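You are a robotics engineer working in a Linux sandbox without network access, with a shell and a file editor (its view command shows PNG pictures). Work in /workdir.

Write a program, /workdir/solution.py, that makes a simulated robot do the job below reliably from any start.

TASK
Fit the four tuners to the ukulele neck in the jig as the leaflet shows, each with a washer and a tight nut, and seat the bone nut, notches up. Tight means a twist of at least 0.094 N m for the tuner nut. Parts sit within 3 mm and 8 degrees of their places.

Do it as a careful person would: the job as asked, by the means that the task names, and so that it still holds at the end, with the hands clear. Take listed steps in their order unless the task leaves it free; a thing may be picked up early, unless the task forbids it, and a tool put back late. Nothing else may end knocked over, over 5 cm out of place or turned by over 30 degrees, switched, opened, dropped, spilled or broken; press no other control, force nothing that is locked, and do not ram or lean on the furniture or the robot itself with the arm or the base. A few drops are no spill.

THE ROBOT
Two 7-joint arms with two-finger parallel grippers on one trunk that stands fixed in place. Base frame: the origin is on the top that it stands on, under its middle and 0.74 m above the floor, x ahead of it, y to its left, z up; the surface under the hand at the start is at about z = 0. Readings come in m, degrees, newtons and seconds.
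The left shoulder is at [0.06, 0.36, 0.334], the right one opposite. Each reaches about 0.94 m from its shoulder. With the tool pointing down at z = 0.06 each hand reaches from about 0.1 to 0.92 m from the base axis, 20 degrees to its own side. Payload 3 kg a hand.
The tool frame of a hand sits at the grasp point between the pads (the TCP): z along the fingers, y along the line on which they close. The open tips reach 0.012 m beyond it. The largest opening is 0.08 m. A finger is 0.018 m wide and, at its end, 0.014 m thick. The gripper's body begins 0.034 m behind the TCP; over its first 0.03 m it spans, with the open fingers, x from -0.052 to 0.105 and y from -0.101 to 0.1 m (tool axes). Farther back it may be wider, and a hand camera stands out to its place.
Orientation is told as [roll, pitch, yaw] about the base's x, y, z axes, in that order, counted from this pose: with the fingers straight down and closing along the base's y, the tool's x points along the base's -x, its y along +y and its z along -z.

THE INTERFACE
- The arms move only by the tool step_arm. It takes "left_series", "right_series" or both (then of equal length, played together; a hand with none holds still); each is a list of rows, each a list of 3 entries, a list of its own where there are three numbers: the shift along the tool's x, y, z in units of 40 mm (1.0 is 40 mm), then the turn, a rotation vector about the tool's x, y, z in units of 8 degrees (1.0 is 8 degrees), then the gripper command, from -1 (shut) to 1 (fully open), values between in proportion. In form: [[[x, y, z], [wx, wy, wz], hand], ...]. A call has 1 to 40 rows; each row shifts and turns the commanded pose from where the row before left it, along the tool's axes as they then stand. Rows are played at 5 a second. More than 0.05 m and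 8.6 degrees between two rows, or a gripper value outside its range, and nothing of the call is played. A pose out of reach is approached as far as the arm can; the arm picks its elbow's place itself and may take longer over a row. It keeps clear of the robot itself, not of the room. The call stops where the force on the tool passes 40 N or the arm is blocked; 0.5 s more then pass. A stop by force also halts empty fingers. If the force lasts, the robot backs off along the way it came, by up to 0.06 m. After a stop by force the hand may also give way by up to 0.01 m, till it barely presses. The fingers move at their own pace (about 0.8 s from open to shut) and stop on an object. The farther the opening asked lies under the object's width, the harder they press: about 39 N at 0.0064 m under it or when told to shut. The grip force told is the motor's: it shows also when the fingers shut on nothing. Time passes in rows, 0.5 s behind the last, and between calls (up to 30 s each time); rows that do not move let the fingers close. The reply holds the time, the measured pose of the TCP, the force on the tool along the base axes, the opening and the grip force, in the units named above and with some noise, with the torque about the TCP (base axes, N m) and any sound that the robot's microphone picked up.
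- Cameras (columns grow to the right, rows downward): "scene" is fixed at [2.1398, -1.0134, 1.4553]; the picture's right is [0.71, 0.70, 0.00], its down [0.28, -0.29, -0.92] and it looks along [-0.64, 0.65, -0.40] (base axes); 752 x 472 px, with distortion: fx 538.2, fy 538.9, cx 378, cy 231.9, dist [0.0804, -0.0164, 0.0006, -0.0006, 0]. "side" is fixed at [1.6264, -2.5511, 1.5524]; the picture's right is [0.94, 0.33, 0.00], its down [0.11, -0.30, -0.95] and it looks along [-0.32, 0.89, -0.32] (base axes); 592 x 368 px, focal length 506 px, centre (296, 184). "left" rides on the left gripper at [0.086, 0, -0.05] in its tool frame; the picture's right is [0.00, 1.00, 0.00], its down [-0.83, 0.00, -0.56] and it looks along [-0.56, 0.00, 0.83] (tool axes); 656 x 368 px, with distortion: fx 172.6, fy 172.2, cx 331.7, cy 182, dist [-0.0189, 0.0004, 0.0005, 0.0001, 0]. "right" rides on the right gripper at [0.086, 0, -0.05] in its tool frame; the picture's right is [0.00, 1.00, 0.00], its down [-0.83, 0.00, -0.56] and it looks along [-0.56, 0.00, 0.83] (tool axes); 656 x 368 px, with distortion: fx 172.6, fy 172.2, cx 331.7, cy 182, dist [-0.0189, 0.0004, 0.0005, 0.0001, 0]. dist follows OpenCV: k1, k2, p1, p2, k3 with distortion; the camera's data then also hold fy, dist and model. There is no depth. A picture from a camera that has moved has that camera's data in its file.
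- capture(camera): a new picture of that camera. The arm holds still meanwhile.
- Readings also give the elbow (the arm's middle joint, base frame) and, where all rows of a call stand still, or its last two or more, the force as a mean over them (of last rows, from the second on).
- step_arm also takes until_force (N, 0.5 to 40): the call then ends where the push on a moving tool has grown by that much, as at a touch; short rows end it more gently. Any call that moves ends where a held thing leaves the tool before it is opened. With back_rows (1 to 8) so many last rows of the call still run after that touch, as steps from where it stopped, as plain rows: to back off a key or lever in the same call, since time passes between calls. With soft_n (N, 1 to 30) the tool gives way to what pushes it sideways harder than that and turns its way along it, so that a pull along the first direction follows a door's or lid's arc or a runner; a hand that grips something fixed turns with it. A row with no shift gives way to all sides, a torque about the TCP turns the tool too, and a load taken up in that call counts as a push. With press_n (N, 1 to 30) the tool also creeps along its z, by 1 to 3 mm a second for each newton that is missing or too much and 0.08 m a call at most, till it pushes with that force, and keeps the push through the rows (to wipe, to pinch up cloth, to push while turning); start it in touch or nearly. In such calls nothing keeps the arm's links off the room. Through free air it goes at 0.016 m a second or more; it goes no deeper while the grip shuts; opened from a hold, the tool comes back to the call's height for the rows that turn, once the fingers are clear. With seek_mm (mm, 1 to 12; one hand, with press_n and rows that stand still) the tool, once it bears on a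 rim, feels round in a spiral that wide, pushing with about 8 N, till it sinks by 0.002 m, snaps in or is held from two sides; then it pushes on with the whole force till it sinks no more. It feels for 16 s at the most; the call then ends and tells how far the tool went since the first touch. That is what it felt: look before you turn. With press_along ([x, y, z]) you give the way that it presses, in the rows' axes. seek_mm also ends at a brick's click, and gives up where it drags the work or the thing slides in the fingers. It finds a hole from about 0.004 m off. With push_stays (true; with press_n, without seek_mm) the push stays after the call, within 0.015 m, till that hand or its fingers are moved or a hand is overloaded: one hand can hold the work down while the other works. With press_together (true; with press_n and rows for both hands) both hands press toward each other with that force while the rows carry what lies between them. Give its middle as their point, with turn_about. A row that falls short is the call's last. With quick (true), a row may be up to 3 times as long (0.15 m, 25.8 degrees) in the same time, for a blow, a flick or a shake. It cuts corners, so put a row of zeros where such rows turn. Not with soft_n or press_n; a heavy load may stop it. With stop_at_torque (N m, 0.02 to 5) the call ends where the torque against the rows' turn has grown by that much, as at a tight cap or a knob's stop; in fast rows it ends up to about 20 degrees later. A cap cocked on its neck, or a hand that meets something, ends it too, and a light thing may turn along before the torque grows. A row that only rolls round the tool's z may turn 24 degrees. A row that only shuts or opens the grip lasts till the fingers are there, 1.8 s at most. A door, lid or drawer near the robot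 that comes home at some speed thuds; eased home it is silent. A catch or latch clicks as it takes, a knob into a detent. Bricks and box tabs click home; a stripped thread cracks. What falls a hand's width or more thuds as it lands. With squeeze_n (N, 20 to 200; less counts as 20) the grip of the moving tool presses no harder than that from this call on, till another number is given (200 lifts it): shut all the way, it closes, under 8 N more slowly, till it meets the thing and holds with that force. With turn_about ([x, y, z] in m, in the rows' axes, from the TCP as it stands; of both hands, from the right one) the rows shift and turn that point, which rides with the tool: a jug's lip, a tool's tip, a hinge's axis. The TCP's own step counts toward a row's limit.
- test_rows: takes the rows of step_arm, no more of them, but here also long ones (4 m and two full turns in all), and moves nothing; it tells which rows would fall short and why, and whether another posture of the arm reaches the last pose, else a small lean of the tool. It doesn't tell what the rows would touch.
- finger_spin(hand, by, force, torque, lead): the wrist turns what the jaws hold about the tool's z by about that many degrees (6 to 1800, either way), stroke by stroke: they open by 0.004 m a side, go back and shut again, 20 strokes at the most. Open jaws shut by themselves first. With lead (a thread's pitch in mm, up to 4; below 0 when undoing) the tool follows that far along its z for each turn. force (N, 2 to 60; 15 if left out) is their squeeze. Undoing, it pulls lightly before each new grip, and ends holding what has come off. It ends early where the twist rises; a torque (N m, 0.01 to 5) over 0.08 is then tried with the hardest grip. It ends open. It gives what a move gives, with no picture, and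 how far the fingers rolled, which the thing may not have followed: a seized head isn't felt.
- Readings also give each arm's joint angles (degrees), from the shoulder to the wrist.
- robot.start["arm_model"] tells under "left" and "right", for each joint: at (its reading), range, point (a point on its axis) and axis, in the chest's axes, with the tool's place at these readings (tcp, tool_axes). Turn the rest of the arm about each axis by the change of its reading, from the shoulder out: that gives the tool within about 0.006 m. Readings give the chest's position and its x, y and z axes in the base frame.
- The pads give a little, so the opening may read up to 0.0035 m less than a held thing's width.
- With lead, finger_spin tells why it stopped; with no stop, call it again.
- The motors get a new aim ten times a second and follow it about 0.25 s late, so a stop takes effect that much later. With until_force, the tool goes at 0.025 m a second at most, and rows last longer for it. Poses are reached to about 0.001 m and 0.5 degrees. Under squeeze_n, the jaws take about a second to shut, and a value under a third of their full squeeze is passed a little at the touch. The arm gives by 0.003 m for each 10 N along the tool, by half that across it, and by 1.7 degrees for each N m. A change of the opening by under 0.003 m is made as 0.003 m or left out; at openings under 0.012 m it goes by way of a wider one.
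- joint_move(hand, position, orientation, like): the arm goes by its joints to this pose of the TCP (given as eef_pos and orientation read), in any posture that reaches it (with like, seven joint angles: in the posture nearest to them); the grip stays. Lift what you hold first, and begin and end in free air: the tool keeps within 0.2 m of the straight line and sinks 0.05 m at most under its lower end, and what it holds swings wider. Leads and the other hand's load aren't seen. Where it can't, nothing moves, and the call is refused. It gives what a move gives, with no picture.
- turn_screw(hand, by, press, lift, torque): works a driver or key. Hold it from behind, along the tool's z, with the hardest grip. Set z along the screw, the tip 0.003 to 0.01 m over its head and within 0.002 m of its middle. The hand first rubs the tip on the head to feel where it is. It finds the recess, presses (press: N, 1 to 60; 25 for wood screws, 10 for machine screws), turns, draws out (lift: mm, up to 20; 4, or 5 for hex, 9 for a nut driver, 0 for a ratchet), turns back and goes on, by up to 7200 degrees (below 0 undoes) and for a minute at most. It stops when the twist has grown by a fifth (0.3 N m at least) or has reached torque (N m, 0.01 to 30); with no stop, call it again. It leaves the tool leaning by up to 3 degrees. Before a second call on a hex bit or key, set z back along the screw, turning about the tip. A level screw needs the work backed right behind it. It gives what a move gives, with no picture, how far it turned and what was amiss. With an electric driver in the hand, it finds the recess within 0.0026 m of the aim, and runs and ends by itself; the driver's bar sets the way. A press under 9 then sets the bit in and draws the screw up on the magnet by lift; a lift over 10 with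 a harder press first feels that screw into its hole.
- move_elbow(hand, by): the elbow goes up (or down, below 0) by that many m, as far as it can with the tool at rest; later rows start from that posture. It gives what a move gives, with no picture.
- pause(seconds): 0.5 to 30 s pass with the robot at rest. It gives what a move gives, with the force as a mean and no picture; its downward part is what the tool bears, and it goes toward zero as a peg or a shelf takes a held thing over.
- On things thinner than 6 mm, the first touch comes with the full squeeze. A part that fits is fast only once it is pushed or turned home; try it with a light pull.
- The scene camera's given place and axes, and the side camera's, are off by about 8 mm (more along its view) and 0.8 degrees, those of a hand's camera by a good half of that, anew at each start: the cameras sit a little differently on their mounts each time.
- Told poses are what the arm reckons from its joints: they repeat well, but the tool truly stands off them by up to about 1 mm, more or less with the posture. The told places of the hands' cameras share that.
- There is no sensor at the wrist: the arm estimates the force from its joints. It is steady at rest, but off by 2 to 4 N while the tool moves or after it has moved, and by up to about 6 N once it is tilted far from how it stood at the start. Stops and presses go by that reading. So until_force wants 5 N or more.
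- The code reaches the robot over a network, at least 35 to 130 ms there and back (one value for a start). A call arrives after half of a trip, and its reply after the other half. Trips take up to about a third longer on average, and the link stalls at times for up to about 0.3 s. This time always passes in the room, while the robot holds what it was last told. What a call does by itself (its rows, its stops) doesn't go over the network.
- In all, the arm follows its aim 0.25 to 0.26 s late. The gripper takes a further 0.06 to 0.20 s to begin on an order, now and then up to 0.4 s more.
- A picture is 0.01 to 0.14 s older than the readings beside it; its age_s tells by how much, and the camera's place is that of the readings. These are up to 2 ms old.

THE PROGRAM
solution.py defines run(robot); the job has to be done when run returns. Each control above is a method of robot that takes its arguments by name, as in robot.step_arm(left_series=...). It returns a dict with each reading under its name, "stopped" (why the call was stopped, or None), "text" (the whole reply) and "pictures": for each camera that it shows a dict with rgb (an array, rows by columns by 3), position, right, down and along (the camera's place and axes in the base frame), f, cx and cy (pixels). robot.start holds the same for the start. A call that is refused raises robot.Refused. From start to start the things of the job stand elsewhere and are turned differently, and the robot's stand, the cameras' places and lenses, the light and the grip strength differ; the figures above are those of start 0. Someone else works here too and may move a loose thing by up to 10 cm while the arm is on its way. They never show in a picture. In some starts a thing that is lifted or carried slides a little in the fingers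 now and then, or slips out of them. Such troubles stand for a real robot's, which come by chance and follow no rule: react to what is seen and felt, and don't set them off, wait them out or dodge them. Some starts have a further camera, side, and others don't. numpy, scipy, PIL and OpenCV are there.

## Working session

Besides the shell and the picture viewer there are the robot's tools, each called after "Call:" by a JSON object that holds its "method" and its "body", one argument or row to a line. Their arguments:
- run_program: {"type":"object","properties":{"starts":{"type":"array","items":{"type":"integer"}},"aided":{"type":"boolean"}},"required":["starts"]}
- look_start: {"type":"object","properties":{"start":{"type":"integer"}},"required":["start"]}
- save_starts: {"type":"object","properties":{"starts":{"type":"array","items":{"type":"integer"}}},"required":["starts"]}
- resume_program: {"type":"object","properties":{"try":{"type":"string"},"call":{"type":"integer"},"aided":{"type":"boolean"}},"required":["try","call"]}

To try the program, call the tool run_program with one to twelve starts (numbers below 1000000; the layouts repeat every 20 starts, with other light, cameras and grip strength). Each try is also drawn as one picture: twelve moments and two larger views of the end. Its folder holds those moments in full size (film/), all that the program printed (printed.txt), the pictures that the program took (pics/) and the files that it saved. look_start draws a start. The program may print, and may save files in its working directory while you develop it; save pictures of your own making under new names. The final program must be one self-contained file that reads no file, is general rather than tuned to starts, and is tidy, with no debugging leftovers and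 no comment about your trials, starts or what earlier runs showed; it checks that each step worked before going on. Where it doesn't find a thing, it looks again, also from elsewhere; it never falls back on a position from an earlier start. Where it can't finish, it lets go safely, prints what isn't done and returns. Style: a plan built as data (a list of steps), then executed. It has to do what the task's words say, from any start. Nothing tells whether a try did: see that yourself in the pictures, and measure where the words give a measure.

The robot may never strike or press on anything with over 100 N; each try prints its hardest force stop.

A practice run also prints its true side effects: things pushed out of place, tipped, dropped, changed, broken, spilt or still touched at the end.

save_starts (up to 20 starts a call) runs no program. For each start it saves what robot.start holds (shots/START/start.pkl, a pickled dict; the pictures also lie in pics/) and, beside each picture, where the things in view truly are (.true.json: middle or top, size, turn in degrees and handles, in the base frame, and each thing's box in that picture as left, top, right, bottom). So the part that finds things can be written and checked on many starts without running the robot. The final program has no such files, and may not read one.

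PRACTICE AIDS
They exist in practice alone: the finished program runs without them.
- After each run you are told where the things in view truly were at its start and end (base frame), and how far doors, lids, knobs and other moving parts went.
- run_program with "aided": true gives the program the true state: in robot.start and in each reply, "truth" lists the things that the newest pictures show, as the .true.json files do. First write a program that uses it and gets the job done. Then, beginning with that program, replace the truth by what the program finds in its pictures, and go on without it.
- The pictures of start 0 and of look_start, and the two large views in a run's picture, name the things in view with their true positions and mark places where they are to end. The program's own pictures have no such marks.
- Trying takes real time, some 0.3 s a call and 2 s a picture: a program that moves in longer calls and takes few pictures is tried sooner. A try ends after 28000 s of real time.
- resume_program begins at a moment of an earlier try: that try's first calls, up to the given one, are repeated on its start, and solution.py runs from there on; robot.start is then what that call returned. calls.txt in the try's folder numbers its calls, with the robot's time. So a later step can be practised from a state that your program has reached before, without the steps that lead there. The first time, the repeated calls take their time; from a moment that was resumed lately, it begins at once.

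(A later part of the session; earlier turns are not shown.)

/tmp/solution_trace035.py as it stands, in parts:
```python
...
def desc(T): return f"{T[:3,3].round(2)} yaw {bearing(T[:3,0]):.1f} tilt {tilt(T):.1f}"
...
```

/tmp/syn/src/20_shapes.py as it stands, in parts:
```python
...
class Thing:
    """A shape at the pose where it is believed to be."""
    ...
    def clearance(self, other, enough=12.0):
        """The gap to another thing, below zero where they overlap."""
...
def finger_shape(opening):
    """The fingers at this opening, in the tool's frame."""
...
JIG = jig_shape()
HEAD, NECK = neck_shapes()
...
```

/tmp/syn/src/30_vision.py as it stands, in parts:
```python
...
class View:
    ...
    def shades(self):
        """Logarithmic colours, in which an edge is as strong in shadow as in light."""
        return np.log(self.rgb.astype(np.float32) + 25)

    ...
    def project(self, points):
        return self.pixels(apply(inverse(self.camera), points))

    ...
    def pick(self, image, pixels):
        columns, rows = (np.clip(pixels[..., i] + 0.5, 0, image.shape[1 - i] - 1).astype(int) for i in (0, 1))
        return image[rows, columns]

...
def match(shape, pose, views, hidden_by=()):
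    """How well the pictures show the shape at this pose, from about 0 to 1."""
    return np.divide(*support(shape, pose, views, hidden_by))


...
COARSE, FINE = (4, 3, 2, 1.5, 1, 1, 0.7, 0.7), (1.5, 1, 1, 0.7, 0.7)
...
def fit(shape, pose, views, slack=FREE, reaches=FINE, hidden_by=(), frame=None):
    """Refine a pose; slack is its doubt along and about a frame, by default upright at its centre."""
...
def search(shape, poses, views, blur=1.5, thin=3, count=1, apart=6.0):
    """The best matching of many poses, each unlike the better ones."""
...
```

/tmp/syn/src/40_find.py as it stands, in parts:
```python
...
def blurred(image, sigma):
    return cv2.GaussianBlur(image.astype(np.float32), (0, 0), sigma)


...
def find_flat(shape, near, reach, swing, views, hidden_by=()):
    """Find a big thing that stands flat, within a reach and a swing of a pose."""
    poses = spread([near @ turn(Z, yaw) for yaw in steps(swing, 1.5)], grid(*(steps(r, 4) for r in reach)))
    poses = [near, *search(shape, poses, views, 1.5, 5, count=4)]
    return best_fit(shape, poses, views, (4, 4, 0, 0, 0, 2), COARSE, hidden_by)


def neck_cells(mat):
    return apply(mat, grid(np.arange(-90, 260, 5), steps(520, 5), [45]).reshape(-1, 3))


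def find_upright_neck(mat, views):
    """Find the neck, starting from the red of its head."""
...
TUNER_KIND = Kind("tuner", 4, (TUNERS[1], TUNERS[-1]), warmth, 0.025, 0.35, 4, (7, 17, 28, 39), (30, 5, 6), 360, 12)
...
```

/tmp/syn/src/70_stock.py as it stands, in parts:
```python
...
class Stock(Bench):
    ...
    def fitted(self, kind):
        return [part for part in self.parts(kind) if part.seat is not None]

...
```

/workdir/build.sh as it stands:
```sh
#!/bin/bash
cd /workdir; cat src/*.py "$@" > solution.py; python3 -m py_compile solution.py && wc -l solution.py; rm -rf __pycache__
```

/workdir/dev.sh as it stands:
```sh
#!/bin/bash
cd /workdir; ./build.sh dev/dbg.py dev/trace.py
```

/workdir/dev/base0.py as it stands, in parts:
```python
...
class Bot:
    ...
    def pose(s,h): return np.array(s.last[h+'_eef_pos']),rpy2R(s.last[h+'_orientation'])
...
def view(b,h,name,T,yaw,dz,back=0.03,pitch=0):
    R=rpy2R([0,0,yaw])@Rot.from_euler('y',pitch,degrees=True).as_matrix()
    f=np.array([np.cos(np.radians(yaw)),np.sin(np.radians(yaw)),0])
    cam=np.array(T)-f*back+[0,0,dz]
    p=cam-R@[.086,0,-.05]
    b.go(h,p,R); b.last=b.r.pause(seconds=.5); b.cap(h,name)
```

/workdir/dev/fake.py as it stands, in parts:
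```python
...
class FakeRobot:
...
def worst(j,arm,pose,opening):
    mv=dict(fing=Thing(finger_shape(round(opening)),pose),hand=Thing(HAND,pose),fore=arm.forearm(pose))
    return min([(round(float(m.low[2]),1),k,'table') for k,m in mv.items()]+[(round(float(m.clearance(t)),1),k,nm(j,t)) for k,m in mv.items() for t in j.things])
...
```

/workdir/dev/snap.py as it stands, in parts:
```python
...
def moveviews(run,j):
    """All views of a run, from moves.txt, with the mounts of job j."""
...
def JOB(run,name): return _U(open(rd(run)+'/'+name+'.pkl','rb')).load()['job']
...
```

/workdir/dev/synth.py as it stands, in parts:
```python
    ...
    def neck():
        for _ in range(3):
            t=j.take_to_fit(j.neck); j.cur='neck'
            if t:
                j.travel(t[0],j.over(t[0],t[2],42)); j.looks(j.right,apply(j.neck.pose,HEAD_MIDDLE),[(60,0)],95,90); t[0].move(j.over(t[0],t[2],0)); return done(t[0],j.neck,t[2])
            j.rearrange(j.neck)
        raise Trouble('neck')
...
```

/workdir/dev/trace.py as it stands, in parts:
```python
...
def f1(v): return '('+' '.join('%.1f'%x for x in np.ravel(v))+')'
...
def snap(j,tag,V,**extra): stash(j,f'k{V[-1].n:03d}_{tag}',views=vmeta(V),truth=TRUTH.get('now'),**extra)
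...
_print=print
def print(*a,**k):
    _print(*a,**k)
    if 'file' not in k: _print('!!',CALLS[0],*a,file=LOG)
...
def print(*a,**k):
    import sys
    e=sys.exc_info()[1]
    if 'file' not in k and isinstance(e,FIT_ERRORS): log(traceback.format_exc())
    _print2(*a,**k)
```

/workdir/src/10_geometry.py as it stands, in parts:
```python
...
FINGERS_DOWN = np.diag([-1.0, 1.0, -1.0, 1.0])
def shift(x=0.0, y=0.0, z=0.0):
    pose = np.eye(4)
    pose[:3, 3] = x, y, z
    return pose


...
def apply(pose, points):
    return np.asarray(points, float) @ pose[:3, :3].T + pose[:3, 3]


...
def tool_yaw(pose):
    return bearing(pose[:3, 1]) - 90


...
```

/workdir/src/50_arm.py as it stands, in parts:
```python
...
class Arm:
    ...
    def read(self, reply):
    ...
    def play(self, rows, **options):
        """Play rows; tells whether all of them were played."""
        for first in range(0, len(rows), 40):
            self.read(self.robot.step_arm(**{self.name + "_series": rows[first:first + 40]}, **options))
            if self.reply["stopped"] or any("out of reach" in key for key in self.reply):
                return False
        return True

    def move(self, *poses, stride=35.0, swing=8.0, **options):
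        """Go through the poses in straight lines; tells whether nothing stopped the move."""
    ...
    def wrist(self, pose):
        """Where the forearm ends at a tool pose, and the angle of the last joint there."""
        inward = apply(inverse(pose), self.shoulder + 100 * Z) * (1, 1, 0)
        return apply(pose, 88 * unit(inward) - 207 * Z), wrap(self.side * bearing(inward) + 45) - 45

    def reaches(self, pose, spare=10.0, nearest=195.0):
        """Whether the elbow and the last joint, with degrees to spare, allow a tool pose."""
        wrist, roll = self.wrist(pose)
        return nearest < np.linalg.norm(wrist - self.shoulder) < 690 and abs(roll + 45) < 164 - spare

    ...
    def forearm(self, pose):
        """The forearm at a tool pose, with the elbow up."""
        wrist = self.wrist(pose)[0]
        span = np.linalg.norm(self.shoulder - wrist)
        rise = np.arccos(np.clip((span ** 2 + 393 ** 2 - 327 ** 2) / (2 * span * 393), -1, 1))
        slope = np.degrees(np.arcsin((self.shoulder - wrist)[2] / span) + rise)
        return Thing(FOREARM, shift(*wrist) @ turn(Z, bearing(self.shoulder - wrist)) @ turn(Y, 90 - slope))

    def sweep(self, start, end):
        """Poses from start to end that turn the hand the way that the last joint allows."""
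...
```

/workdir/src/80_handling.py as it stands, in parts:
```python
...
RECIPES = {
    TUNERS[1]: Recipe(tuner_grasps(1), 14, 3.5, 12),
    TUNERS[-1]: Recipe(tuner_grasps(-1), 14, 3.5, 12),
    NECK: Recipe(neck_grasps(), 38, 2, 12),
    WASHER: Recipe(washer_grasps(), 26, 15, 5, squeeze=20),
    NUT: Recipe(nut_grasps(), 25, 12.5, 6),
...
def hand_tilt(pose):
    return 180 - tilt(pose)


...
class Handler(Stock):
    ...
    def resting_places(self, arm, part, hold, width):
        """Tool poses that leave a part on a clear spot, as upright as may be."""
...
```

```bash
cd /workdir; cat > /tmp/t1.py <<'E'
exec(open('/workdir/dev/snap.py').read())
src=open('/workdir/dev/fake.py').read().split('\n',1)[1]; exec(src)
j=JOB('045_start156','k139_mneck'); j.robot=j.left.robot=j.right.robot=FakeRobot()
print(desc(j.neck.pose) if 'desc' in globals() else j.neck.pose)
for arm in (j.left,j.right):
    seen=set()
    for g in RECIPES[NECK].grasps:
        p=j.neck.pose@g.pose
        if hand_tilt(p)<12 and hand_tilt(g.pose)<1:
            y=round(g.pose[1,3])
            print(arm.name,y,'yaw %.0f'%tool_yaw(p),g.lowest,'reach',arm.reaches(p,3,170),'j7 %.0f'%arm.wrist(p)[1],worst(j,arm,p,g.width+5),'own',round(Thing(finger_shape(round(g.width+5)),p).clearance(j.neck),1),'rest',next(j.resting_places(arm,j.neck,g.hold,g.width),None) is not None)
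E
OMP_NUM_THREADS=1 python3 /tmp/t1.py; sed -n 140,248p src/20_shapes.py
```

```text
[576.06 -90.48 -10.7 ] yaw 179.0 tilt 4.7
left 20 yaw 89 -1.5 reach False j7 133 (1.8, 'fing', 'neck') own 1.8 rest True
left 20 yaw 89 None reach False j7 133 (1.8, 'fing', 'neck') own 1.8 rest True
left 20 yaw -91 None reach True j7 -47 (1.8, 'fing', 'neck') own 1.8 rest True
left 0 yaw 89 -1.5 reach False j7 132 (1.7, 'fing', 'neck') own 1.7 rest True
left 0 yaw 89 None reach False j7 132 (1.7, 'fing', 'neck') own 1.7 rest True
left 0 yaw -91 None reach True j7 -48 (1.7, 'fing', 'neck') own 1.7 rest False
left 45 yaw 89 -1.5 reach False j7 135 (1.9, 'fing', 'neck') own 1.9 rest True
left 45 yaw 89 None reach False j7 135 (1.9, 'fing', 'neck') own 1.9 rest True
left 45 yaw -91 None reach True j7 -45 (1.9, 'fing', 'neck') own 1.9 rest True
left -25 yaw 89 -1.5 reach False j7 130 (1.7, 'fing', 'neck') own 1.7 rest True
left -25 yaw 89 None reach False j7 130 (1.7, 'fing', 'neck') own 1.7 rest True
left -25 yaw -91 None reach True j7 -50 (1.7, 'fing', 'neck') own 1.7 rest False
left 70 yaw 89 -1.5 reach False j7 -224 (1.9, 'fing', 'neck') own 1.9 rest True
left 70 yaw 89 None reach False j7 -224 (1.9, 'fing', 'neck') own 1.9 rest True
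left 70 yaw -91 None reach True j7 -44 (1.9, 'fing', 'neck') own 1.9 rest True
right 20 yaw 89 -1.5 reach True j7 -61 (1.8, 'fing', 'neck') own 1.8 rest False
right 20 yaw 89 None reach True j7 -61 (1.8, 'fing', 'neck') own 1.8 rest False
right 20 yaw -91 None reach False j7 119 (1.8, 'fing', 'neck') own 1.8 rest True
right 0 yaw 89 -1.5 reach True j7 -59 (1.7, 'fing', 'neck') own 1.7 rest False
right 0 yaw 89 None reach True j7 -59 (1.7, 'fing', 'neck') own 1.7 rest False
right 0 yaw -91 None reach False j7 121 (1.7, 'fing', 'neck') own 1.7 rest True
right 45 yaw 89 -1.5 reach True j7 -63 (1.9, 'fing', 'neck') own 1.9 rest False
right 45 yaw 89 None reach True j7 -63 (1.9, 'fing', 'neck') own 1.9 rest False
right 45 yaw -91 None reach False j7 117 (1.9, 'fing', 'neck') own 1.9 rest True
right -25 yaw 89 -1.5 reach True j7 -57 (1.7, 'fing', 'neck') own 1.7 rest False
right -25 yaw 89 None reach True j7 -57 (1.7, 'fing', 'neck') own 1.7 rest False
right -25 yaw -91 None reach False j7 123 (1.7, 'fing', 'neck') own 1.7 rest True
right 70 yaw 89 -1.5 reach True j7 -66 (1.9, 'fing', 'neck') own 1.9 rest False
right 70 yaw 89 None reach True j7 -66 (1.9, 'fing', 'neck') own 1.9 rest False
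right 70 yaw -91 None reach True j7 114 (1.9, 'fing', 'neck') own 1.9 rest True
# The neck's frame is the jig's when it is seated; the others' z is up when they are fitted.

MAT_TOP, PLATE_TOP, BLOCK_TOP, POCKET_FLOOR = 10.0, 22.0, 56.0, 48.0
HEAD_BOTTOM, HEAD_TOP, SLOT_FLOOR, FRETBOARD_TOP = 60.0, 72.0, 73.0, 79.0
POSTS = [(19.0, -173.0), (19.0, -127.0), (-19.0, -173.0), (-19.0, -127.0)]
PEGS = [(0.0, 258.0), (0.0, 304.0), (-46.0, 258.0), (-46.0, 304.0)]
PEG_SHOULDER, REST_TOP = 18.0, 48.0
REST_MIDDLE = (165.0, -150.0, REST_TOP)
SLOT_Y = -88.0
NECK_AXIS = np.array([0.0, 0.0, 70.0])
BUSH_TOP, POST_TOP = 32.0, 43.0
WASHER_HEIGHT, NUT_HEIGHT, BONE_HEIGHT = 1.6, 6.5, 10.0
FINGERTIP = 12.4
UNSEEN = dict(rims=(0, 0), sides=0)  # for solids whose edges are not looked for


def tuner_shape(side, spacing=1.5):
    """A tuner with its shaft along x, offset to the left (side 1) or right (side -1)."""
    knob = [(23, -6.5), (25, -9), (33, -9), (36.6, -5.5), (36.6, 5.5), (33, 9), (25, 9), (23, 6.5)]
    return Shape([
        box((-9.6, 9.6), (-9.6, 9.6), (0, 11.3), rims=(0.4, 1), sides=0.5),
        cone((3.85, 3.85), (11.3, BUSH_TOP), rims=(0, 0)),
        cone((3, 2.2), (BUSH_TOP, 37.3), rims=(0, 0)),
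        cone((2.2, 3), (37.3, 42.2), rims=(0, 1)),
        cone((2.1, 2.1), (9.6, 23), shift(0, 5 * side, 6) @ turn(Y, 90), rims=(0, 0)),
        prism(np.add(knob, (0, 5 * side)), (3.2, 8.8), smooth=True)], spacing=spacing)


def jig_shape():
    drawn = []
    for x, y in POSTS:
        out = np.sign(x)
        rim = [(15.5, 1.5), (10.3, 1.5), (10.3, -10.3), (-10.3, -10.3), (-10.3, 10.3), (10.3, 10.3)]
        drawn += marks([(x + out * u, y + v, BLOCK_TOP) for u, v in rim], closed=False, weight=2)
    solids = [box((-60, 60), (-210, 210), (MAT_TOP, PLATE_TOP), rims=(0, 0.2), sides=0),
              box((-34.5, 34.5), (-198, -102), (PLATE_TOP, BLOCK_TOP), rims=(0, 0.7), sides=0)]
    solids += [box(xs, (144, 184), (PLATE_TOP, 32), rims=(0, 0), sides=0)
               for xs in ((27, 37), (-37, -27))]
    return Shape(solids, drawn, spacing=2.5)


def neck_shapes():
    """The head by itself, and the whole neck."""
    def back(y, half_width):
        angles = np.linspace(0, np.pi, 7)
        return np.c_[half_width * np.cos(angles), np.full(7, y), 73 - 13.5 * np.sin(angles)]

    half = [(22.5, -206.5), (32.8, -196), (32.8, -110), (18, -94)]
    head = prism(mirrored(half), (HEAD_BOTTOM, HEAD_TOP), rims=(0.3, 0), sides=0)
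    drawn = marks(outline(half[::-1] + [(0, -201)] + [(-x, y) for x, y in half], HEAD_TOP), closed=False)
    for x, y in POSTS:
        drawn += marks(ring(4.25, HEAD_TOP, 16, x, y), weight=2) + marks(ring(4.25, HEAD_BOTTOM, 16, x, y), -Z, weight=2)
    frets = -85 + 432 * (1 - 2 ** (-np.arange(16) / 12))
    dots = [edge for fret in (5, 7, 10, 12, 15)
            for edge in marks(ring(2.6, FRETBOARD_TOP, 8, 0, frets[fret - 1:fret + 1].mean()))]
    heel = ring(1, 0, 12)[:, :2] * (24, 18) + (0, 164)
    return Shape([head], drawn, spacing=2.5), Shape([
        head, box((-18, 18), (-94, -91), (HEAD_BOTTOM, 76), rims=(0, 1), sides=0),
        prism(mirrored([(17.8, -85), (23.5, 210.5)]), (73, FRETBOARD_TOP), rims=(0.1, 0.6), sides=0),
        Solid(back(-94, 17.8), back(186, 23), smooth=True, rims=(0, 0), sides=0.3),
        prism(heel, (PLATE_TOP, 70), smooth=True, rims=(0.4, 0), sides=0.4)], drawn + dots, spacing=2.5)


def ring_part(solid, hole, height):
    return Shape([solid], marks(ring(hole, height)) + marks(ring(hole, 0), -Z), spacing=1.2)


def bone_shape():
    notches = []
    for y in (-13.9, -13.1, -4.9, -4.1, 4.1, 4.9, 13.1, 13.9):
        notches += marks([(-2, y, BONE_HEIGHT), (2, y, BONE_HEIGHT)], closed=False, weight=0.5)
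    return Shape([box((-2.5, 2.5), (-18, 18), (0, BONE_HEIGHT))], notches, spacing=1.2)


def mat_shape():
    """The mat with its pegs and the neck's rest; its frame is that of an unmoved jig."""
    solids = [box((-90, 230), (-360, 360), (0, MAT_TOP), **UNSEEN),
              box((140, 190), (-175, -125), (MAT_TOP, REST_TOP), rims=(0, 0.3), sides=0)]
    solids += [prism(ring(5.5, 0, 8, x, y)[:, :2], (MAT_TOP, PEG_SHOULDER), **UNSEEN) for x, y in PEGS]
    return Shape(solids, marks(outline(rectangle((-86.4, 226), (-357.5, 357.5)), MAT_TOP)), spacing=5)


@lru_cache
def finger_shape(opening):
    """The fingers at this opening, in the tool's frame."""
    solids = []
    for side in (-1, 1):
        def section(inner, outer, half, z):
            return outline(rectangle((-half, half), side * (opening / 2 + np.array([inner, outer]))), z)
        solids += [Solid(section(0, 14, 9, FINGERTIP), section(0, 14, 9, -6)),
                   Solid(section(7, 15, 10, -6), section(11, 26, 12, -21)),
                   Solid(section(11, 26, 12, -21), section(11, 26, 12, -36))]
    return Shape(solids, spacing=3)


HAND = Shape([box((-34, 34), (-104, 104), (-125, -32)), box((-55, 109), (-22, 22), (-100, -39)),
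              prism(ring(60, 0, 8)[:, :2], (-290, -125))], spacing=6)
FOREARM = Shape([prism(ring(80, 0, 8)[:, :2], (-60, 250))], spacing=15)
LEAFLET = Shape([Solid(outline(rectangle((-92.5, 92.5), (-210, 210)), 0),
                       outline(rectangle((-3, 3), (-210, 210)), 265))], spacing=8)
MAT = mat_shape()
TUNERS = {side: tuner_shape(side) for side in (1, -1)}
JIG = jig_shape()
HEAD, NECK = neck_shapes()
WASHER = ring_part(cone((8.5, 8.5), (0, WASHER_HEIGHT), rims=(0.3, 1), sides=0), 4.15, WASHER_HEIGHT)
NUT = ring_part(Solid(ring(7.6, 0, 6), ring(7.6, NUT_HEIGHT, 6), sides=0.4), 3.9, NUT_HEIGHT)
BONE = bone_shape()
```

```bash
cd /workdir; awk '$1>=436 && $1<=470' runs/045_start156/moves.txt | sed 's/step_arm//; s/F ([^)]*)//' | grep -v capture | cut -c1-210; grep -c "blocked" runs/04[1-5]*/log.txt | grep -v ":0"; grep -h "blocked" runs/04[1-5]*/log.txt | cut -c1-140; sed -n '/^def find_flat/,/^def find_upright/p' src/40_find.py
```

```text
436  right 11  (516.1 -322.6 69.2) (0.1 0.1 19.9)  w16.8 j (-96.5 -56.0 108.6 137.9 77.2 53.8 -64.5) 
439  right 5  (474.6 -397.5 68.8) (-0.1 -0.2 20.1)  w16.8 j (-100.1 -54.7 106.6 145.3 80.2 52.5 -76.9) 
442  right 5  (554.3 -426.7 68.1) (-0.1 -0.2 20.1)  w16.8 j (-114.1 -59.1 110.0 130.5 76.2 56.0 -75.0) 
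446  right 14  (493.3 -404.0 57.6) (-1.4 -20.6 107.9)  w21.7 j (-122.1 -45.6 114.0 136.5 74.1 65.0 -170.6) 
448  right 5  (493.3 -404.3 36.7) (-1.4 -20.6 107.8)  w21.7 j (-124.6 -47.9 117.5 135.4 76.8 64.3 -172.2) 
449  right 7 {'until_force': 8} (494.0 -404.2 17.1) (-1.6 -20.2 107.9)  w21.7 j (-126.4 -50.2 120.4 134.4 79.6 63.3 -173.7) 
450  right 1 {'squeeze_n': 200} (494.0 -404.2 17.0) (-1.6 -20.2 107.9)  w6.4 j (-126.4 -50.2 120.4 134.4 79.6 63.3 -173.7) 
451  right 6  (494.0 -404.4 42.0) (-1.6 -20.2 107.9)  w6.4 j (-123.7 -47.4 116.5 135.8 76.4 64.0 -171.9) 
454  right 15  (522.3 -434.0 53.4) (1.8 34.7 77.5)  w6.4 j (-101.2 -75.2 111.9 131.8 55.0 49.0 -105.9) stopped in row 11 (right hand): the arm was blocked (upper arm on something outside); the 
455 pause right 0 {'seconds': 1} (522.3 -433.9 53.4) (1.8 34.7 77.5)  w6.4 j (-101.2 -75.2 111.9 131.8 55.1 49.0 -105.9) 
456  right 8 {'until_force': 15} (523.1 -433.9 99.0) (1.8 34.7 77.5)  w6.4 j (-98.5 -72.5 106.1 133.6 50.7 52.0 -106.5) 
459  right 9  (522.6 -433.2 85.1) (1.6 41.2 67.6)  w6.4 j (-101.2 -75.9 107.7 128.1 43.9 58.9 -92.4) stopped in row 4 (right hand): the arm was blocked (upper arm on something outside); the c
460 pause right 0 {'seconds': 1} (522.5 -433.3 85.1) (1.6 41.2 67.5)  w6.4 j (-101.2 -76.0 107.7 128.1 43.9 58.9 -92.4) 
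461  right 8 {'until_force': 15} (523.2 -433.2 129.8) (1.6 41.2 67.5)  w6.4 j (-99.1 -73.4 102.4 129.3 40.0 61.7 -93.5) 
464  right 9  (513.4 -443.8 55.8) (-0.2 54.9 25.0)  w6.4 j (-121.1 -83.7 109.5 103.1 38.5 95.0 -60.6) 
465  right 9 {'until_force': 7} (513.1 -444.4 36.6) (-0.3 54.9 24.9)  w6.4 j (-123.2 -81.8 113.2 102.4 36.9 92.2 -57.8) 
466  right 1 {'squeeze_n': 200} (513.1 -444.6 35.3) (-0.3 54.9 24.9)  w16.2 j (-123.2 -81.9 113.3 102.4 37.0 92.2 -57.7) 
467  right 6  (513.5 -444.6 65.4) (-0.3 54.9 24.9)  w16.2 j (-121.9 -79.7 110.9 103.9 34.9 93.5 -58.9) 
469  right 16  (562.8 -372.9 81.4) (0.1 0.1 4.9)  w16.2 j (-105.4 -64.8 105.3 129.8 78.6 63.0 -53.8) 
runs/043_start116/log.txt:1
runs/043_start136/log.txt:2
runs/045_start156/log.txt:2
   STOP 203 step_arm stopped in row 4 (right hand): the arm was blocked (arm near the robot's body); the commanded pose is now the 
   spin 120.0 (547.9 -245.9 104.3) the arm was blocked (upper arm on something outsid
   spin 0.0 (548.7 -244.4 93.2) the arm was blocked (upper arm on something outsid
   STOP 454 step_arm stopped in row 11 (right hand): the arm was blocked (upper arm on something outside); the commanded pose is no
   STOP 459 step_arm stopped in row 4 (right hand): the arm was blocked (upper arm on something outside); the commanded pose is now
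def find_flat(shape, near, reach, swing, views, hidden_by=()):
    """Find a big thing that stands flat, within a reach and a swing of a pose."""
    poses = spread([near @ turn(Z, yaw) for yaw in steps(swing, 1.5)], grid(*(steps(r, 4) for r in reach)))
    poses = [near, *search(shape, poses, views, 1.5, 5, count=4)]
    return best_fit(shape, poses, views, (4, 4, 0, 0, 0, 2), COARSE, hidden_by)


def neck_cells(mat):
    return apply(mat, grid(np.arange(-90, 260, 5), steps(520, 5), [45]).reshape(-1, 3))


def find_upright_neck(mat, views):
```

```bash
cd /workdir; cat > /tmp/t2.py <<'E'
import re,glob,numpy as np
def elbow(j,side):
    a,b,c=np.radians(j[:3])
    Rz=lambda t:np.array([[np.cos(t),-np.sin(t),0],[np.sin(t),np.cos(t),0],[0,0,1]])
    Ry=lambda t:np.array([[np.cos(t),0,np.sin(t)],[0,1,0],[-np.sin(t),0,np.cos(t)]])
    return np.array([60,360*side,334])+Rz(a)@Ry(b)@Rz(c)@np.array([82.5,0,316])
print(elbow([11.3,-3.5,5.7],-1),elbow([4.7,-8.4,1.7],1))
rows=[]
for f in sorted(glob.glob('runs/04[3-5]*/moves.txt')):
    best={}
    for l in open(f):
        w=l.split(); m=re.search(r' j \(([^)]*)\)',l)
        if not m: continue
        j=list(map(float,m[1].split())); s=1 if w[2]=='left' else -1; e=elbow(j,s)
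        if 'blocked' in l: print('BLOCK',f[5:17],w[0],w[2],e.round(),j,l.split('blocked')[1][:30])
        if w[2] not in best or e[1]*s<best[w[2]][0]: best[w[2]]=(e[1]*s,e.round(),w[0])
    print(f[5:17],*[f"{k} {v[1]} @{v[2]}" for k,v in sorted(best.items())])
E
python3 /tmp/t2.py
```

```text
[ 119.82762302 -339.68940069  654.42219817] [ 95.09717377 365.34123572 658.65660257]
043_start113 left [234. 191. 552.] @749 right [157. -79. 470.] @114
043_start114 left [139. 161. 581.] @599 right [194. -88. 456.] @251
043_start115 left [215. 145. 524.] @615 right [ 118. -206.  616.] @514
BLOCK 043_start116 203 right [ 145. -383.  648.] [-49.1, 1.3, 37.1, 169.5, -39.2, 12.8, -43.2]  (arm near the robot's body); 
043_start116 left [ 23. 144. 576.] @481 right [136. -71. 465.] @354
043_start117 left [205. 206. 583.] @433 right [ 191. -161.  558.] @59
043_start118 left [182. 124. 524.] @556 right [ 186. -285.  626.] @59
043_start119 left [205. 249. 605.] @451 right [ 226. -259.  597.] @59
043_start120 left [ 13. 109. 537.] @1323 right [102. -74. 485.] @1063
043_start127 left [203. 228. 596.] @479 right [ 114. -185.  604.] @221
043_start128 left [ 24. 184. 607.] @850 right [ 260. -175.  514.] @285
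BLOCK 043_start136 1084 left [179. 662. 367.] [-98.2, -77.7, 115.1, 57.4, 66.3, 75.9, -11.6]  (upper arm on something outsi
BLOCK 043_start136 1088 left [179. 663. 363.] [-98.2, -78.4, 115.5, 57.7, 66.6, 74.8, -36.3]  (upper arm on something outsi
043_start136 left [206. 268. 611.] @33 right [210. -85. 428.] @664
043_start137 left [303. 217. 498.] @852 right [ 242. -178.  535.] @256
044_start118 left [244. 250. 580.] @251 right [ 185. -284.  626.] @59
044_start120 left [ 25. 180. 604.] @300 right [  -9. -162.  585.] @311
044_start136 left [224. 233. 586.] @553 right [ 299. -207.  496.] @472
044_start141 left [168. 130. 540.] @634 right [ 251. -210.  553.] @77
044_start142 left [ 24. 180. 604.] @263 right [215. -88. 428.] @364
044_start144 left [237. 239. 580.] @898 right [  42. -161.  592.] @261
044_start148 left [ 33. 223. 629.] @795 right [  68. -192.  614.] @231
044_start149 left [198. 161. 553.] @526 right [123. -77. 484.] @776
044_start151 left [ 26. 218. 626.] @39 right [ 101. -208.  620.] @254
044_start154 left [286. 248. 541.] @562 right [ 221. -252.  597.] @59
044_start156 left [202. 267. 613.] @33 right [ 296. -203.  497.] @370
044_start157 left [304. 219. 499.] @770 right [ 205. -125.  509.] @817
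045_start118 left [245. 253. 580.] @251 right [ 185. -283.  626.] @59
045_start120 left [ 40. 232. 634.] @818 right [ 228. -171.  540.] @131
045_start141 left [173. 139. 546.] @568 right [ 252. -210.  552.] @77
045_start148 left [ 34. 215. 625.] @818 right [ 141. -160.  579.] @155
045_start154 left [204. 228. 595.] @448 right [ 221. -251.  597.] @59
BLOCK 045_start156 454 right [196. -67. 385.] [-101.2, -75.2, 111.9, 131.8, 55.0, 49.0, -105.9]  (upper arm on something outsi
BLOCK 045_start156 459 right [198. -69. 387.] [-101.2, -75.9, 107.7, 128.1, 43.9, 58.9, -92.4]  (upper arm on something outsi
045_start156 left [202. 267. 613.] @33 right [184. -67. 407.] @456
```

View /workdir/runs/045_start156/film/06_595s.png

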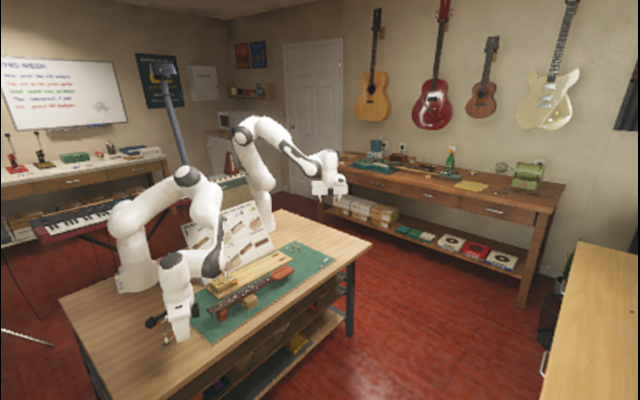

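```bash
cd /workdir; echo "045_start156 7" > dev/resume.txt; cat > dev/resume_extra.py <<'E'
a=j.right
def st(t): _print(t,f1(a.pose[:3,3]),'elbow',f1(np.array(a.reply['right_elbow'])*1000),f1(a.joints),a.reply.get('stopped'),a.reply['time_s'])
def P(p,o):
    T=shift(*p); T[:3,:3]=Rotation.from_euler('xyz',o,degrees=True).as_matrix(); return T@FINGERS_DOWN
st('start')
a.read(robot.move_elbow(hand='right',by=0.3)); st('up'); _print(a.reply['text'][-300:])
a.move(a.aim); st('same aim')
a.move(*a.sweep(a.aim,P((493,-404,80),(-1.4,-20.6,107.9)))); st('hover')
a.read(robot.move_elbow(hand='right',by=0.3)); st('up')
a.move(*a.sweep(a.aim,P((513,-444,90),(0,54.9,25)))); st('aslant')
a.read(robot.move_elbow(hand='right',by=0.3)); st('up')
a.move(*a.sweep(a.aim,P((600,-300,120),(0,0,90)))); st('far')
a.move(*a.sweep(a.aim,P((400,-450,120),(0,0,0)))); st('near')
a.move(*a.sweep(a.aim,P((600,-400,120),(0,0,-60)))); st('far')
a.read(robot.move_elbow(hand='right',by=0.3)); st('up')
n=99
E
sed -i 's/        if os.path.exists(.\/workdir\/dev\/resume_extra.py.): exec(open(.\/workdir\/dev\/resume_extra.py.).read())/        if os.path.exists("\/workdir\/dev\/resume_extra.py"): _e=dict(globals(),j=j,robot=robot,n=n); exec(open("\/workdir\/dev\/resume_extra.py").read(),_e); n=_e["n"]/' dev/trace.py; grep -n resume_extra dev/trace.py; ./dev.sh; grep -n "capture 7[7-9]\|capture 8[0-1]\|capture 9[0-3]\|capture 11[0-3]" runs/045_start156/moves.txt
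```

```text
135:        if os.path.exists("/workdir/dev/resume_extra.py"): _e=dict(globals(),j=j,robot=robot,n=n); exec(open("/workdir/dev/resume_extra.py").read(),_e); n=_e["n"]
2341 solution.py
243:370 capture 77 right
245:373 capture 78 right
247:376 capture 79 right
249:379 capture 80 right
252:383 capture 81 right
281:424 capture 90 right
283:427 capture 91 right
285:430 capture 92 right
287:433 capture 93 right
346:519 capture 110 right
348:522 capture 111 right
350:525 capture 112 right
352:528 capture 113 right
```

Call:
{"method": "resume_program", "body": {
  "try": "045_start156",
  "call": 442,
  "aided": true
}}

```text
start 156: the program ran to its end; ended at 568 s after 11 calls; force stops 0; side effects: none; picture: runs/046_start156/film.png
truly, at the start (base frame, m): ukulele tuner middle [0.468, -0.252, 0.032], turned -12.0 degrees; ukulele tuner middle [0.347, -0.377, 0.022], turned 148.0 degrees; ukulele tuner middle [0.4, -0.237, 0.032], turned 119.0 degrees; ukulele tuner middle [0.478, -0.397, 0.012], turned -110.0 degrees; ukulele neck middle [0.572, -0.092, 0.04], turned -91.0 degrees; brass tuner washer middle [0.425, 0.268, 0.019], turned 90.0 degrees; brass tuner washer middle [0.425, 0.314, 0.019], turned 90.0 degrees; brass tuner washer middle [0.379, 0.268, 0.019], turned 90.0 degrees; brass tuner washer middle [0.379, 0.314, 0.019], turned 90.0 degrees; white bone nut middle [0.623, 0.323, 0.015], turned 1.0 degrees; tuner nut middle [0.64, 0.258, 0.013], turned -5.0 degrees; tuner nut middle [0.394, 0.301, 0.013], turned -13.0 degrees; tuner nut middle [0.518, 0.335, 0.013], turned 131.0 degrees; tuner nut middle [0.45, 0.295, 0.013], turned 161.0 degrees; maple neck jig middle [0.425, 0.01, 0.033], turned 90.0 degrees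; ukulele board middle [0.495, 0.01, 0.024], turned 90.0 degrees
truly, at the end (base frame, m): ukulele tuner middle [0.445, -0.123, 0.069], turned 88.0 degrees; ukulele tuner middle [0.398, -0.407, 0.022], turned -13.0 degrees; ukulele tuner middle [0.381, -0.12, 0.069], turned 88.0 degrees; ukulele tuner middle [0.478, -0.397, 0.012], turned -110.0 degrees; ukulele neck middle [0.572, -0.092, 0.04], turned -91.0 degrees; brass tuner washer middle [0.425, 0.268, 0.019], turned 90.0 degrees; brass tuner washer middle [0.425, 0.314, 0.019], turned 90.0 degrees; white bone nut middle [0.623, 0.323, 0.015], turned 1.0 degrees; tuner nut middle [0.64, 0.258, 0.013], turned -5.0 degrees; tuner nut middle [0.518, 0.335, 0.013], turned 131.0 degrees; tuner nut middle [0.45, 0.295, 0.013], turned 161.0 degrees; maple neck jig middle [0.418, 0.003, 0.033], turned 88.0 degrees; ukulele board middle [0.495, 0.01, 0.024], turned 90.0 degrees
start (554.6 -426.6 68.1) elbow (247.1 -131.2 471.9) (-114.1 -59.0 110.0 130.6 76.3 56.0 -75.0) None 542.8
up (554.7 -425.8 68.6) elbow (254.1 -329.2 595.0) (-161.4 -23.0 156.7 136.3 22.5 23.8 -44.0) None 544.8
t_finger_force: 0.0
right_joint angles: [-161.4, -23.0, 156.7, 136.3, 22.5, 23.8, -44.0]
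right_elbow: [0.2541, -0.3292, 0.595]
right hand out of reach, approached as far as the arm can: row 1
chest position: [-0.0001, 0.0, 0.334]
chest axes: [[1.0, -0.0001, 0.0], [0.0001, 1.0, 0.0], [0.0, 0.0, 1.0]]
same aim (554.6 -425.8 68.4) elbow (254.1 -329.2 595.0) (-161.4 -23.1 156.8 136.3 22.7 23.8 -44.2) None 546.0
hover (493.2 -404.4 80.1) elbow (231.1 -314.1 608.0) (-147.1 -20.5 138.6 139.8 49.4 45.3 -157.5) None 549.4
up (493.2 -404.6 79.7) elbow (227.1 -342.1 614.1) (-160.4 -17.3 151.6 140.5 43.7 41.7 -153.8) None 550.6
aslant (512.8 -444.4 89.8) elbow (300.0 -164.0 436.0) (-127.2 -64.1 118.8 106.0 21.0 88.8 -49.9) None 554.8
up (513.2 -444.3 90.3) elbow (316.0 -311.9 530.9) (-163.3 -38.9 160.4 106.7 -11.7 86.0 -23.0) None 556.5
far (600.5 -300.0 120.5) elbow (228.8 -266.1 597.1) (-136.4 -23.5 143.8 127.8 24.2 35.2 -100.5) None 559.9
near (400.0 -450.3 120.3) elbow (125.9 -297.1 648.0) (-77.5 -13.5 70.5 163.5 32.0 24.4 -37.2) None 563.3
far (600.1 -398.8 119.8) elbow (244.0 -224.2 567.2) (-125.7 -35.3 122.0 125.9 45.2 43.7 25.4) None 566.0
up (600.1 -399.9 119.6) elbow (241.8 -326.0 603.1) (-158.7 -20.6 155.2 128.6 15.5 33.8 44.8) None 567.6
```

```bash
cd /workdir; rm dev/resume_extra.py; cat > /tmp/t3.py <<'E'
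exec(open('/tmp/t2.py').read().split('print(elbow')[0])
for f in sorted(glob.glob('runs/04[3-5]*/moves.txt')):
    ep={}; out=[]
    for l in open(f):
        w=l.split(); m=re.search(r' j \(([^)]*)\)',l)
        if not m: continue
        j=list(map(float,m[1].split())); s=1 if w[2]=='left' else -1; e=elbow(j,s); k=w[2][0]
        if abs(j[2])>90:
            if k not in ep: ep[k]=[k,int(w[0]),0,999,None]; out.append(ep[k])
            ep[k][2]+=1; ep[k][3]=min(ep[k][3],int(e[2]))
            if e[2]<450 and ep[k][4] is None: ep[k][4]=ep[k][2]
        else:
            ep.pop(k,None)
            if e[2]<450: out.append([k,int(w[0]),'LOW',int(e[2]),None])
    print(f[5:17],len(out),*[f"{o[0]}@{o[1]}x{o[2]}:z{o[3]}"+(f"(after {o[4]})" if o[4] else '') for o in out if o[3]<470][:6])
E
python3 /tmp/t3.py
cat > /tmp/t4.py <<'E'
exec(open('/workdir/dev/snap.py').read())
run='045_start156'; j=JOB(run,'k076_jig'); V=moveviews(run,j); tuners=j.fitted(TUNER_KIND)
print('believed',desc(j.jig.pose))
true=JOB(run,'k119_jig').jig.pose; print('true',desc(true))
for ns in ([77,78,79,80],[90,91,92,93],[110,111,112,113]):
    views=[V[n] for n in ns]; neck,ns_=find_upright_neck(j.mat.pose,views); hid=[Thing(NECK,neck),*tuners]
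    print(ns,'neck %.2f'%ns_,desc(neck),'true match %.2f'%match(JIG,fit(JIG,true,views,(4,4,0,0,0,2),COARSE,hid),views,hid))
    for reach in ((110,110),(40,60)):
        p,s=find_flat(JIG,j.jig.pose,reach,12,views,hid); print('  ',reach,desc(p),'%.2f'%s)
E
OMP_NUM_THREADS=1 python3 /tmp/t4.py; sed -n '/^def search/,/^def find_flat/p' src/30_vision.py src/40_find.py | head -90
```

```text
043_start113 13 r@98x42:z467 l@270xLOW:z422 l@273xLOW:z422 l@276xLOW:z416 l@313xLOW:z438 l@319xLOW:z449
043_start114 9 l@317x51:z441(after 1) r@453x27:z352(after 5) l@748x131:z466
043_start115 12 l@338xLOW:z424 l@341xLOW:z426 l@344xLOW:z419 l@384xLOW:z439 l@544xLOW:z439 l@560xLOW:z407
043_start116 11 r@268xLOW:z400 r@269xLOW:z392 r@270xLOW:z392 r@271xLOW:z406 l@533xLOW:z445
043_start117 8 l@273x47:z445(after 1) r@752xLOW:z446 r@754xLOW:z437 r@755xLOW:z426 r@756xLOW:z426 r@757xLOW:z440
043_start118 3 l@289x27:z447(after 3)
043_start119 4 l@242x50:z455
043_start120 28 l@264x50:z437(after 3) l@382x161:z460
043_start127 7 l@273xLOW:z446 l@276xLOW:z437
043_start128 10 l@446xLOW:z432 l@504xLOW:z447 l@537xLOW:z446
043_start136 12 l@42x7:z459 l@416x17:z419(after 3) r@585x70:z407(after 8) l@727x246:z360(after 2)
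043_start137 11 l@381x23:z444(after 1) r@882xLOW:z438 r@884xLOW:z427 r@885xLOW:z418 r@886xLOW:z418 r@887xLOW:z432
044_start118 3 l@267x26:z437(after 1) l@364xLOW:z439
044_start120 22 l@270x64:z407(after 3) l@538xLOW:z388 l@642xLOW:z443 l@683xLOW:z449 l@686xLOW:z431 l@693xLOW:z449
044_start136 2 l@490xLOW:z448
044_start141 7 l@261x42:z451 l@391x24:z403(after 2)
044_start142 7 r@324x22:z427(after 16)
044_start144 18 l@301xLOW:z443 l@393xLOW:z446
044_start148 13 l@440xLOW:z432 l@468xLOW:z443 l@485xLOW:z444 l@593x107:z444(after 10)
044_start149 21 r@191x40:z361(after 13) l@278xLOW:z439 l@281xLOW:z438 l@284xLOW:z431 l@326xLOW:z449 l@360xLOW:z441
044_start151 8 l@262x30:z429(after 1)
044_start154 7 l@281x48:z453
044_start156 5 l@385x38:z458 l@476x7:z370(after 4) l@521x130:z412(after 15)
044_start157 13 l@302x27:z443(after 1) r@798xLOW:z446 r@802xLOW:z421 r@804xLOW:z412 r@805xLOW:z398 r@806xLOW:z398
045_start118 2 l@268x100:z423(after 1)
045_start120 9 l@364x33:z444(after 18) l@442x7:z463 l@466x51:z429(after 4) l@603x134:z464
045_start141 5 l@42x7:z464 l@342x26:z438(after 4)
045_start148 13 l@454xLOW:z441 l@473x19:z443(after 17) l@600x134:z465
045_start154 7 l@283x51:z454
045_start156 55 l@42x7:z468 r@436x42:z341(after 9) l@691x71:z394(after 3) l@861xLOW:z419 l@881xLOW:z444 l@906xLOW:z399
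believed [426.37  10.84   0.  ] yaw -0.1 tilt 0.0
true [419.47   1.76   0.  ] yaw -2.4 tilt 0.0
[77, 78, 79, 80] neck 0.36 [617.14 436.43 -23.56] yaw 5.6 tilt 42.2 true match 0.55
   (110, 110) [419.42   1.98   0.  ] yaw -2.4 tilt 0.0 0.55
   (40, 60) [419.42   1.98   0.  ] yaw -2.4 tilt 0.0 0.55
[90, 91, 92, 93] neck 0.16 [621.39 353.2  -18.89] yaw 6.7 tilt 29.6 true match 0.52
   (110, 110) [419.41   1.11   0.  ] yaw -2.5 tilt 0.0 0.52
   (40, 60) [419.41   1.11   0.  ] yaw -2.5 tilt 0.0 0.52
[110, 111, 112, 113] neck 0.66 [577.48 -91.01  -9.38] yaw 179.0 tilt 4.6 true match 0.61
   (110, 110) [419.47   1.76   0.  ] yaw -2.4 tilt 0.0 0.61
   (40, 60) [419.47   1.76   0.  ] yaw -2.4 tilt 0.0 0.61
def search(shape, poses, views, blur=1.5, thin=3, count=1, apart=6.0):
    """The best matching of many poses, each unlike the better ones."""
    found, scores = [], rough_match(shape, poses, views, blur, thin)
    order = np.argsort(-scores)[:3000]
    tips = np.einsum("nij,kj->nki", poses[order, :3, :3], shape.centre + np.diag(shape.half)) + poses[order, None, :3, 3]
    while len(order) and len(found) < count:
        found.append(poses[order[0]])
        unlike = np.linalg.norm(tips - tips[0], axis=2).max(1) > apart
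        order, tips = order[unlike], tips[unlike]
    return found


def scattered(poses, centre, count, shifts, swing):
    """The poses and random neighbours of them, shifted along and turned about their own axes."""
    chance = np.random.default_rng(count)
    poses = np.repeat(poses, count, 0)
    motions = np.tile(np.eye(4), (len(poses), 1, 1))
    motions[:, :3, :3] = Rotation.from_rotvec(chance.normal(0, swing, (len(poses), 3)), degrees=True).as_matrix()
    motions[:, :3, 3] = centre - motions[:, :3, :3] @ centre + chance.normal(0, shifts, (len(poses), 3))
    motions[::count] = np.eye(4)
    return poses @ motions


def steps(reach, step):
    return np.arange(-(reach // step), reach // step + 1) * step


def grid(xs, ys, zs=(0,)):
    return np.stack(np.meshgrid(xs, ys, zs, indexing="ij"), -1)


def spread(turns, places, anchor=(0, 0, 0)):
    """Every turn combined with every place of the anchor."""
    places = np.reshape(places, (-1, 3))
    poses = np.repeat(np.asarray(turns) @ shift(*-np.asarray(anchor, float)), len(places), 0)
    poses[:, :3, 3] += np.tile(places, (len(turns), 1))
    return poses


# ---------------------------------------------------------------- finding things in pictures

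def blurred(image, sigma):
    return cv2.GaussianBlur(image.astype(np.float32), (0, 0), sigma)


def peaks(image, apart, count):
    """Indices of the highest local maxima."""
    rows, columns = np.nonzero(image == cv2.dilate(image, np.ones((apart, apart))))
    order = np.argsort(-image[rows, columns])[:count]
    return list(zip(rows[order], columns[order]))


def best_fit(shape, poses, views, slack, reaches, hidden_by=()):
    """The pose that matches best after fitting, and its match."""
    fitted = [fit(shape, pose, views, slack, reaches, hidden_by) for pose in poses]
    pose = max(fitted, key=lambda pose: evidence(shape, pose, views, hidden_by))
    return pose, match(shape, pose, views, hidden_by)


def green_middle(views):
    """The middle of the largest green patch on the table."""
    cells = grid(np.arange(150, 800, 4), steps(700, 4), [MAT_TOP])[:, :, 0]
    green = np.max([view.pick(blurred(view.shades[..., 1] - view.shades[..., 0], 1) * view.open_pixels,
                              view.project(cells)) for view in views], 0)
    patches = cv2.findContours(np.uint8(green >= np.percentile(green, 92) / 3), cv2.RETR_EXTERNAL, cv2.CHAIN_APPROX_NONE)[0]
    column, row = cv2.minAreaRect(max(patches, key=cv2.contourArea))[0]
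    return cells[round(row), round(column)]


def find_mat(views):
    """Find the mat with a camera whose place on the hand is still rough, and improve that."""
    arm, options = views[0].arm, []
    arm.mount = arm.told_mount
    places = green_middle(views) + grid(steps(32, 4), steps(40, 4), (-10, 0, 10))
    poses = spread([turn(Z, yaw) for yaw in steps(30, 1.5)], places, (*MAT.centre[:2], MAT_TOP))
    for pose, reaches in itertools.product(search(MAT, poses, views, 3, 2, 3, 12), ((8, 6, 5), (5, 5, 4))):
        arm.mount = arm.told_mount
        pose = fit_mount(arm, MAT, raised(pose, -pose[2, 3]), views, reaches + COARSE[2:])
        options.append((match(MAT, pose, views), pose, arm.mount))
    _, pose, arm.mount = max(options, key=lambda option: option[0])
    return pose


def find_flat(shape, near, reach, swing, views, hidden_by=()):
```

```bash
cd /workdir; sed -n '/^def neck_cells/,/^class Ground/p' src/40_find.py | head -75; cat > /tmp/t5.py <<'E'
exec(open('/workdir/dev/snap.py').read())
exec(open('/tmp/t2.py').read().split('print(elbow')[0])
j=JOB('045_start156','step05')
for f in sorted(glob.glob('runs/04[45]*/moves.txt')):
    last={}; out=[]; prev={}
    for l in open(f):
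        w=l.split()
        if w[1]=='capture':
            if w[3] in last:
                d=last[w[3]]
                if d>90 and prev.get(w[3],0)<=90: out.append(f'{w[3][0]}{w[0]}:{d:.0f}')
                prev[w[3]]=d
            continue
        m=re.search(r'\(([-\d. ]+)\) \(([-\d. ]+)\) F .* j \(([^)]*)\)',l); T=shift(*map(float,m[1].split())); T[:3,:3]=Rotation.from_euler('xyz',list(map(float,m[2].split())),degrees=True).as_matrix(); T=T@FINGERS_DOWN
        a=getattr(j,w[2]); e=elbow(list(map(float,m[3].split())),a.side); last[w[2]]=apply(a.forearm(T).pose,393*Z)[2]-e[2]
    print(f[5:17],*out)
E
OMP_NUM_THREADS=1 python3 /tmp/t5.py
```

```text
def neck_cells(mat):
    return apply(mat, grid(np.arange(-90, 260, 5), steps(520, 5), [45]).reshape(-1, 3))


def find_upright_neck(mat, views):
    """Find the neck, starting from the red of its head."""
    cells, poses = neck_cells(mat), []
    red = np.max([view.pick(blurred(view.shades[..., 0] - view.shades[..., 1], 4) * view.open_pixels,
                            view.project(cells)) for view in views], 0)
    places = cells[np.argsort(-red)[:500], None] + np.outer((-25, -5, 15, 35), Z)
    heads = spread([turn(Z, yaw) for yaw in range(0, 360, 9)], places, HEAD.centre)
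    for head in search(HEAD, heads, views, 2, 3, count=6, apart=15):
        head = fit(HEAD, head, views, (5, 5, 10, 5, 5, 5), (5, 4, 3, 2))
        centre, across = apply(head, HEAD.centre), unit(np.cross(head[:3, 1], Z))
        swings = [about(centre, turn(Z, yaw) @ turn(across, pitch)) for yaw in steps(10, 1) for pitch in steps(14, 2)]
        poses += search(NECK, np.array(swings) @ head, views)
    return best_fit(NECK, poses, views, (3, 3, 5, 4, 4, 3), COARSE)


def neck_mask(view, cells):
    """Where a picture shows the neck, which is rosier than the mat and the pale wood on the cells."""
    rosy = blurred(view.shades @ (1, -2, 1), 1)
    mask = rosy > np.percentile(view.pick(rosy, view.project(cells[view.shows(cells)])), 80) + 0.12
    return blurred(np.where(view.open_pixels, cv2.dilate(mask.astype(np.uint8), np.ones((3, 3))), 0.6), 1.5)


def find_fallen_neck(mat, before, views):
    """Find the neck rolled over by any angle, by its colour and its edges; it points about as it did before."""
    cells, options = neck_cells(mat), []
    masks = [neck_mask(view, cells) for view in views]

    def cover(points):
        return np.mean([view.pick(mask, view.project(points)) for view, mask in zip(views, masks)], 0)

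    def best_of(poses):
        corners = (poses[:, :3, :3] @ NECK.corners.T + poses[:, :3, 3:]).transpose(0, 2, 1)
        return poses[np.argsort(-cover(corners).mean(1) - 0.5 * rough_match(NECK, poses, views, 1.5, 12))[:4]]

    places = cells[np.argsort(-cover(cells))[:300], :2].astype(np.float32)
    way, middle = cv2.fitLine(places, cv2.DIST_WELSCH, 20, 0.01, 0.01).reshape(2, 2)
    line = shift(*middle, 50) @ turn(Z, bearing(way * np.sign(way @ before[:2, 1])) - 90)
    for roll, along in itertools.product(range(0, 360, 30), (-60, 60)):
        poses = [line @ shift(0, along) @ turn(Y, roll) @ shift(*-NECK_AXIS)]
        for scale, count in ((1.0, 2000), (0.4, 150), (0.2, 150), (0.1, 100)):
            poses = best_of(scattered(poses, NECK_AXIS, count, scale * np.array([10, 45, 10]), scale * np.array([3, 15, 3])))
        options.append(fit(NECK, poses[0], views, (3, 3, 5, 4, 4, 3), COARSE[2:]))
    pose = best_of(np.array(options))[0]
    return pose, match(NECK, pose, views)


class Ground:
044_start118
044_start120 l510:130 l552:108 l599:110 l646:100 l656:94 l744:108 l780:93
044_start136
044_start141 l358:96 r381:108 l416:93
044_start142
044_start144
044_start148
044_start149 r221:93 r240:97 l490:91 l518:91
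044_start151
044_start154 r207:98
044_start156 l501:112 l525:132
044_start157
045_start118
045_start120 l446:110 l470:126
045_start141 l55:111 r213:101 r230:96 r288:97
045_start148
045_start154
045_start156 r433:153 r470:156 r525:125 r537:94
```

```bash
cd /workdir; cat > /tmp/t6.py <<'E'
exec(open('/workdir/dev/snap.py').read())
run='045_start156'; j=JOB(run,'k076_jig'); V=moveviews(run,j)
ims=[]
for ns in ([77,78,79,80],[90,91,92,93],[110,111,112,113]):
    views=[V[n] for n in ns]; cells=neck_cells(j.mat.pose)
    R=np.array([view.pick(blurred(view.shades[..., 0] - view.shades[..., 1], 4) * view.open_pixels,view.project(cells)) for view in views])
    red=R.max(0); top=np.argsort(-red)[:500]
    im=np.clip(red.reshape(70,-1)*300,0,255).astype(np.uint8); im=np.dstack([im]*3); im.reshape(-1,3)[top]=(0,0,255)
    ims.append(np.hstack([cv2.resize(im,(656,220),interpolation=0),cv2.resize(views[0].rgb[:,:,::-1],(392,220))]))
cv2.imwrite('v/a.png',np.vstack(ims))
E
rm -f v/a.png; OMP_NUM_THREADS=1 python3 /tmp/t6.py
```

```text
(no output)
```

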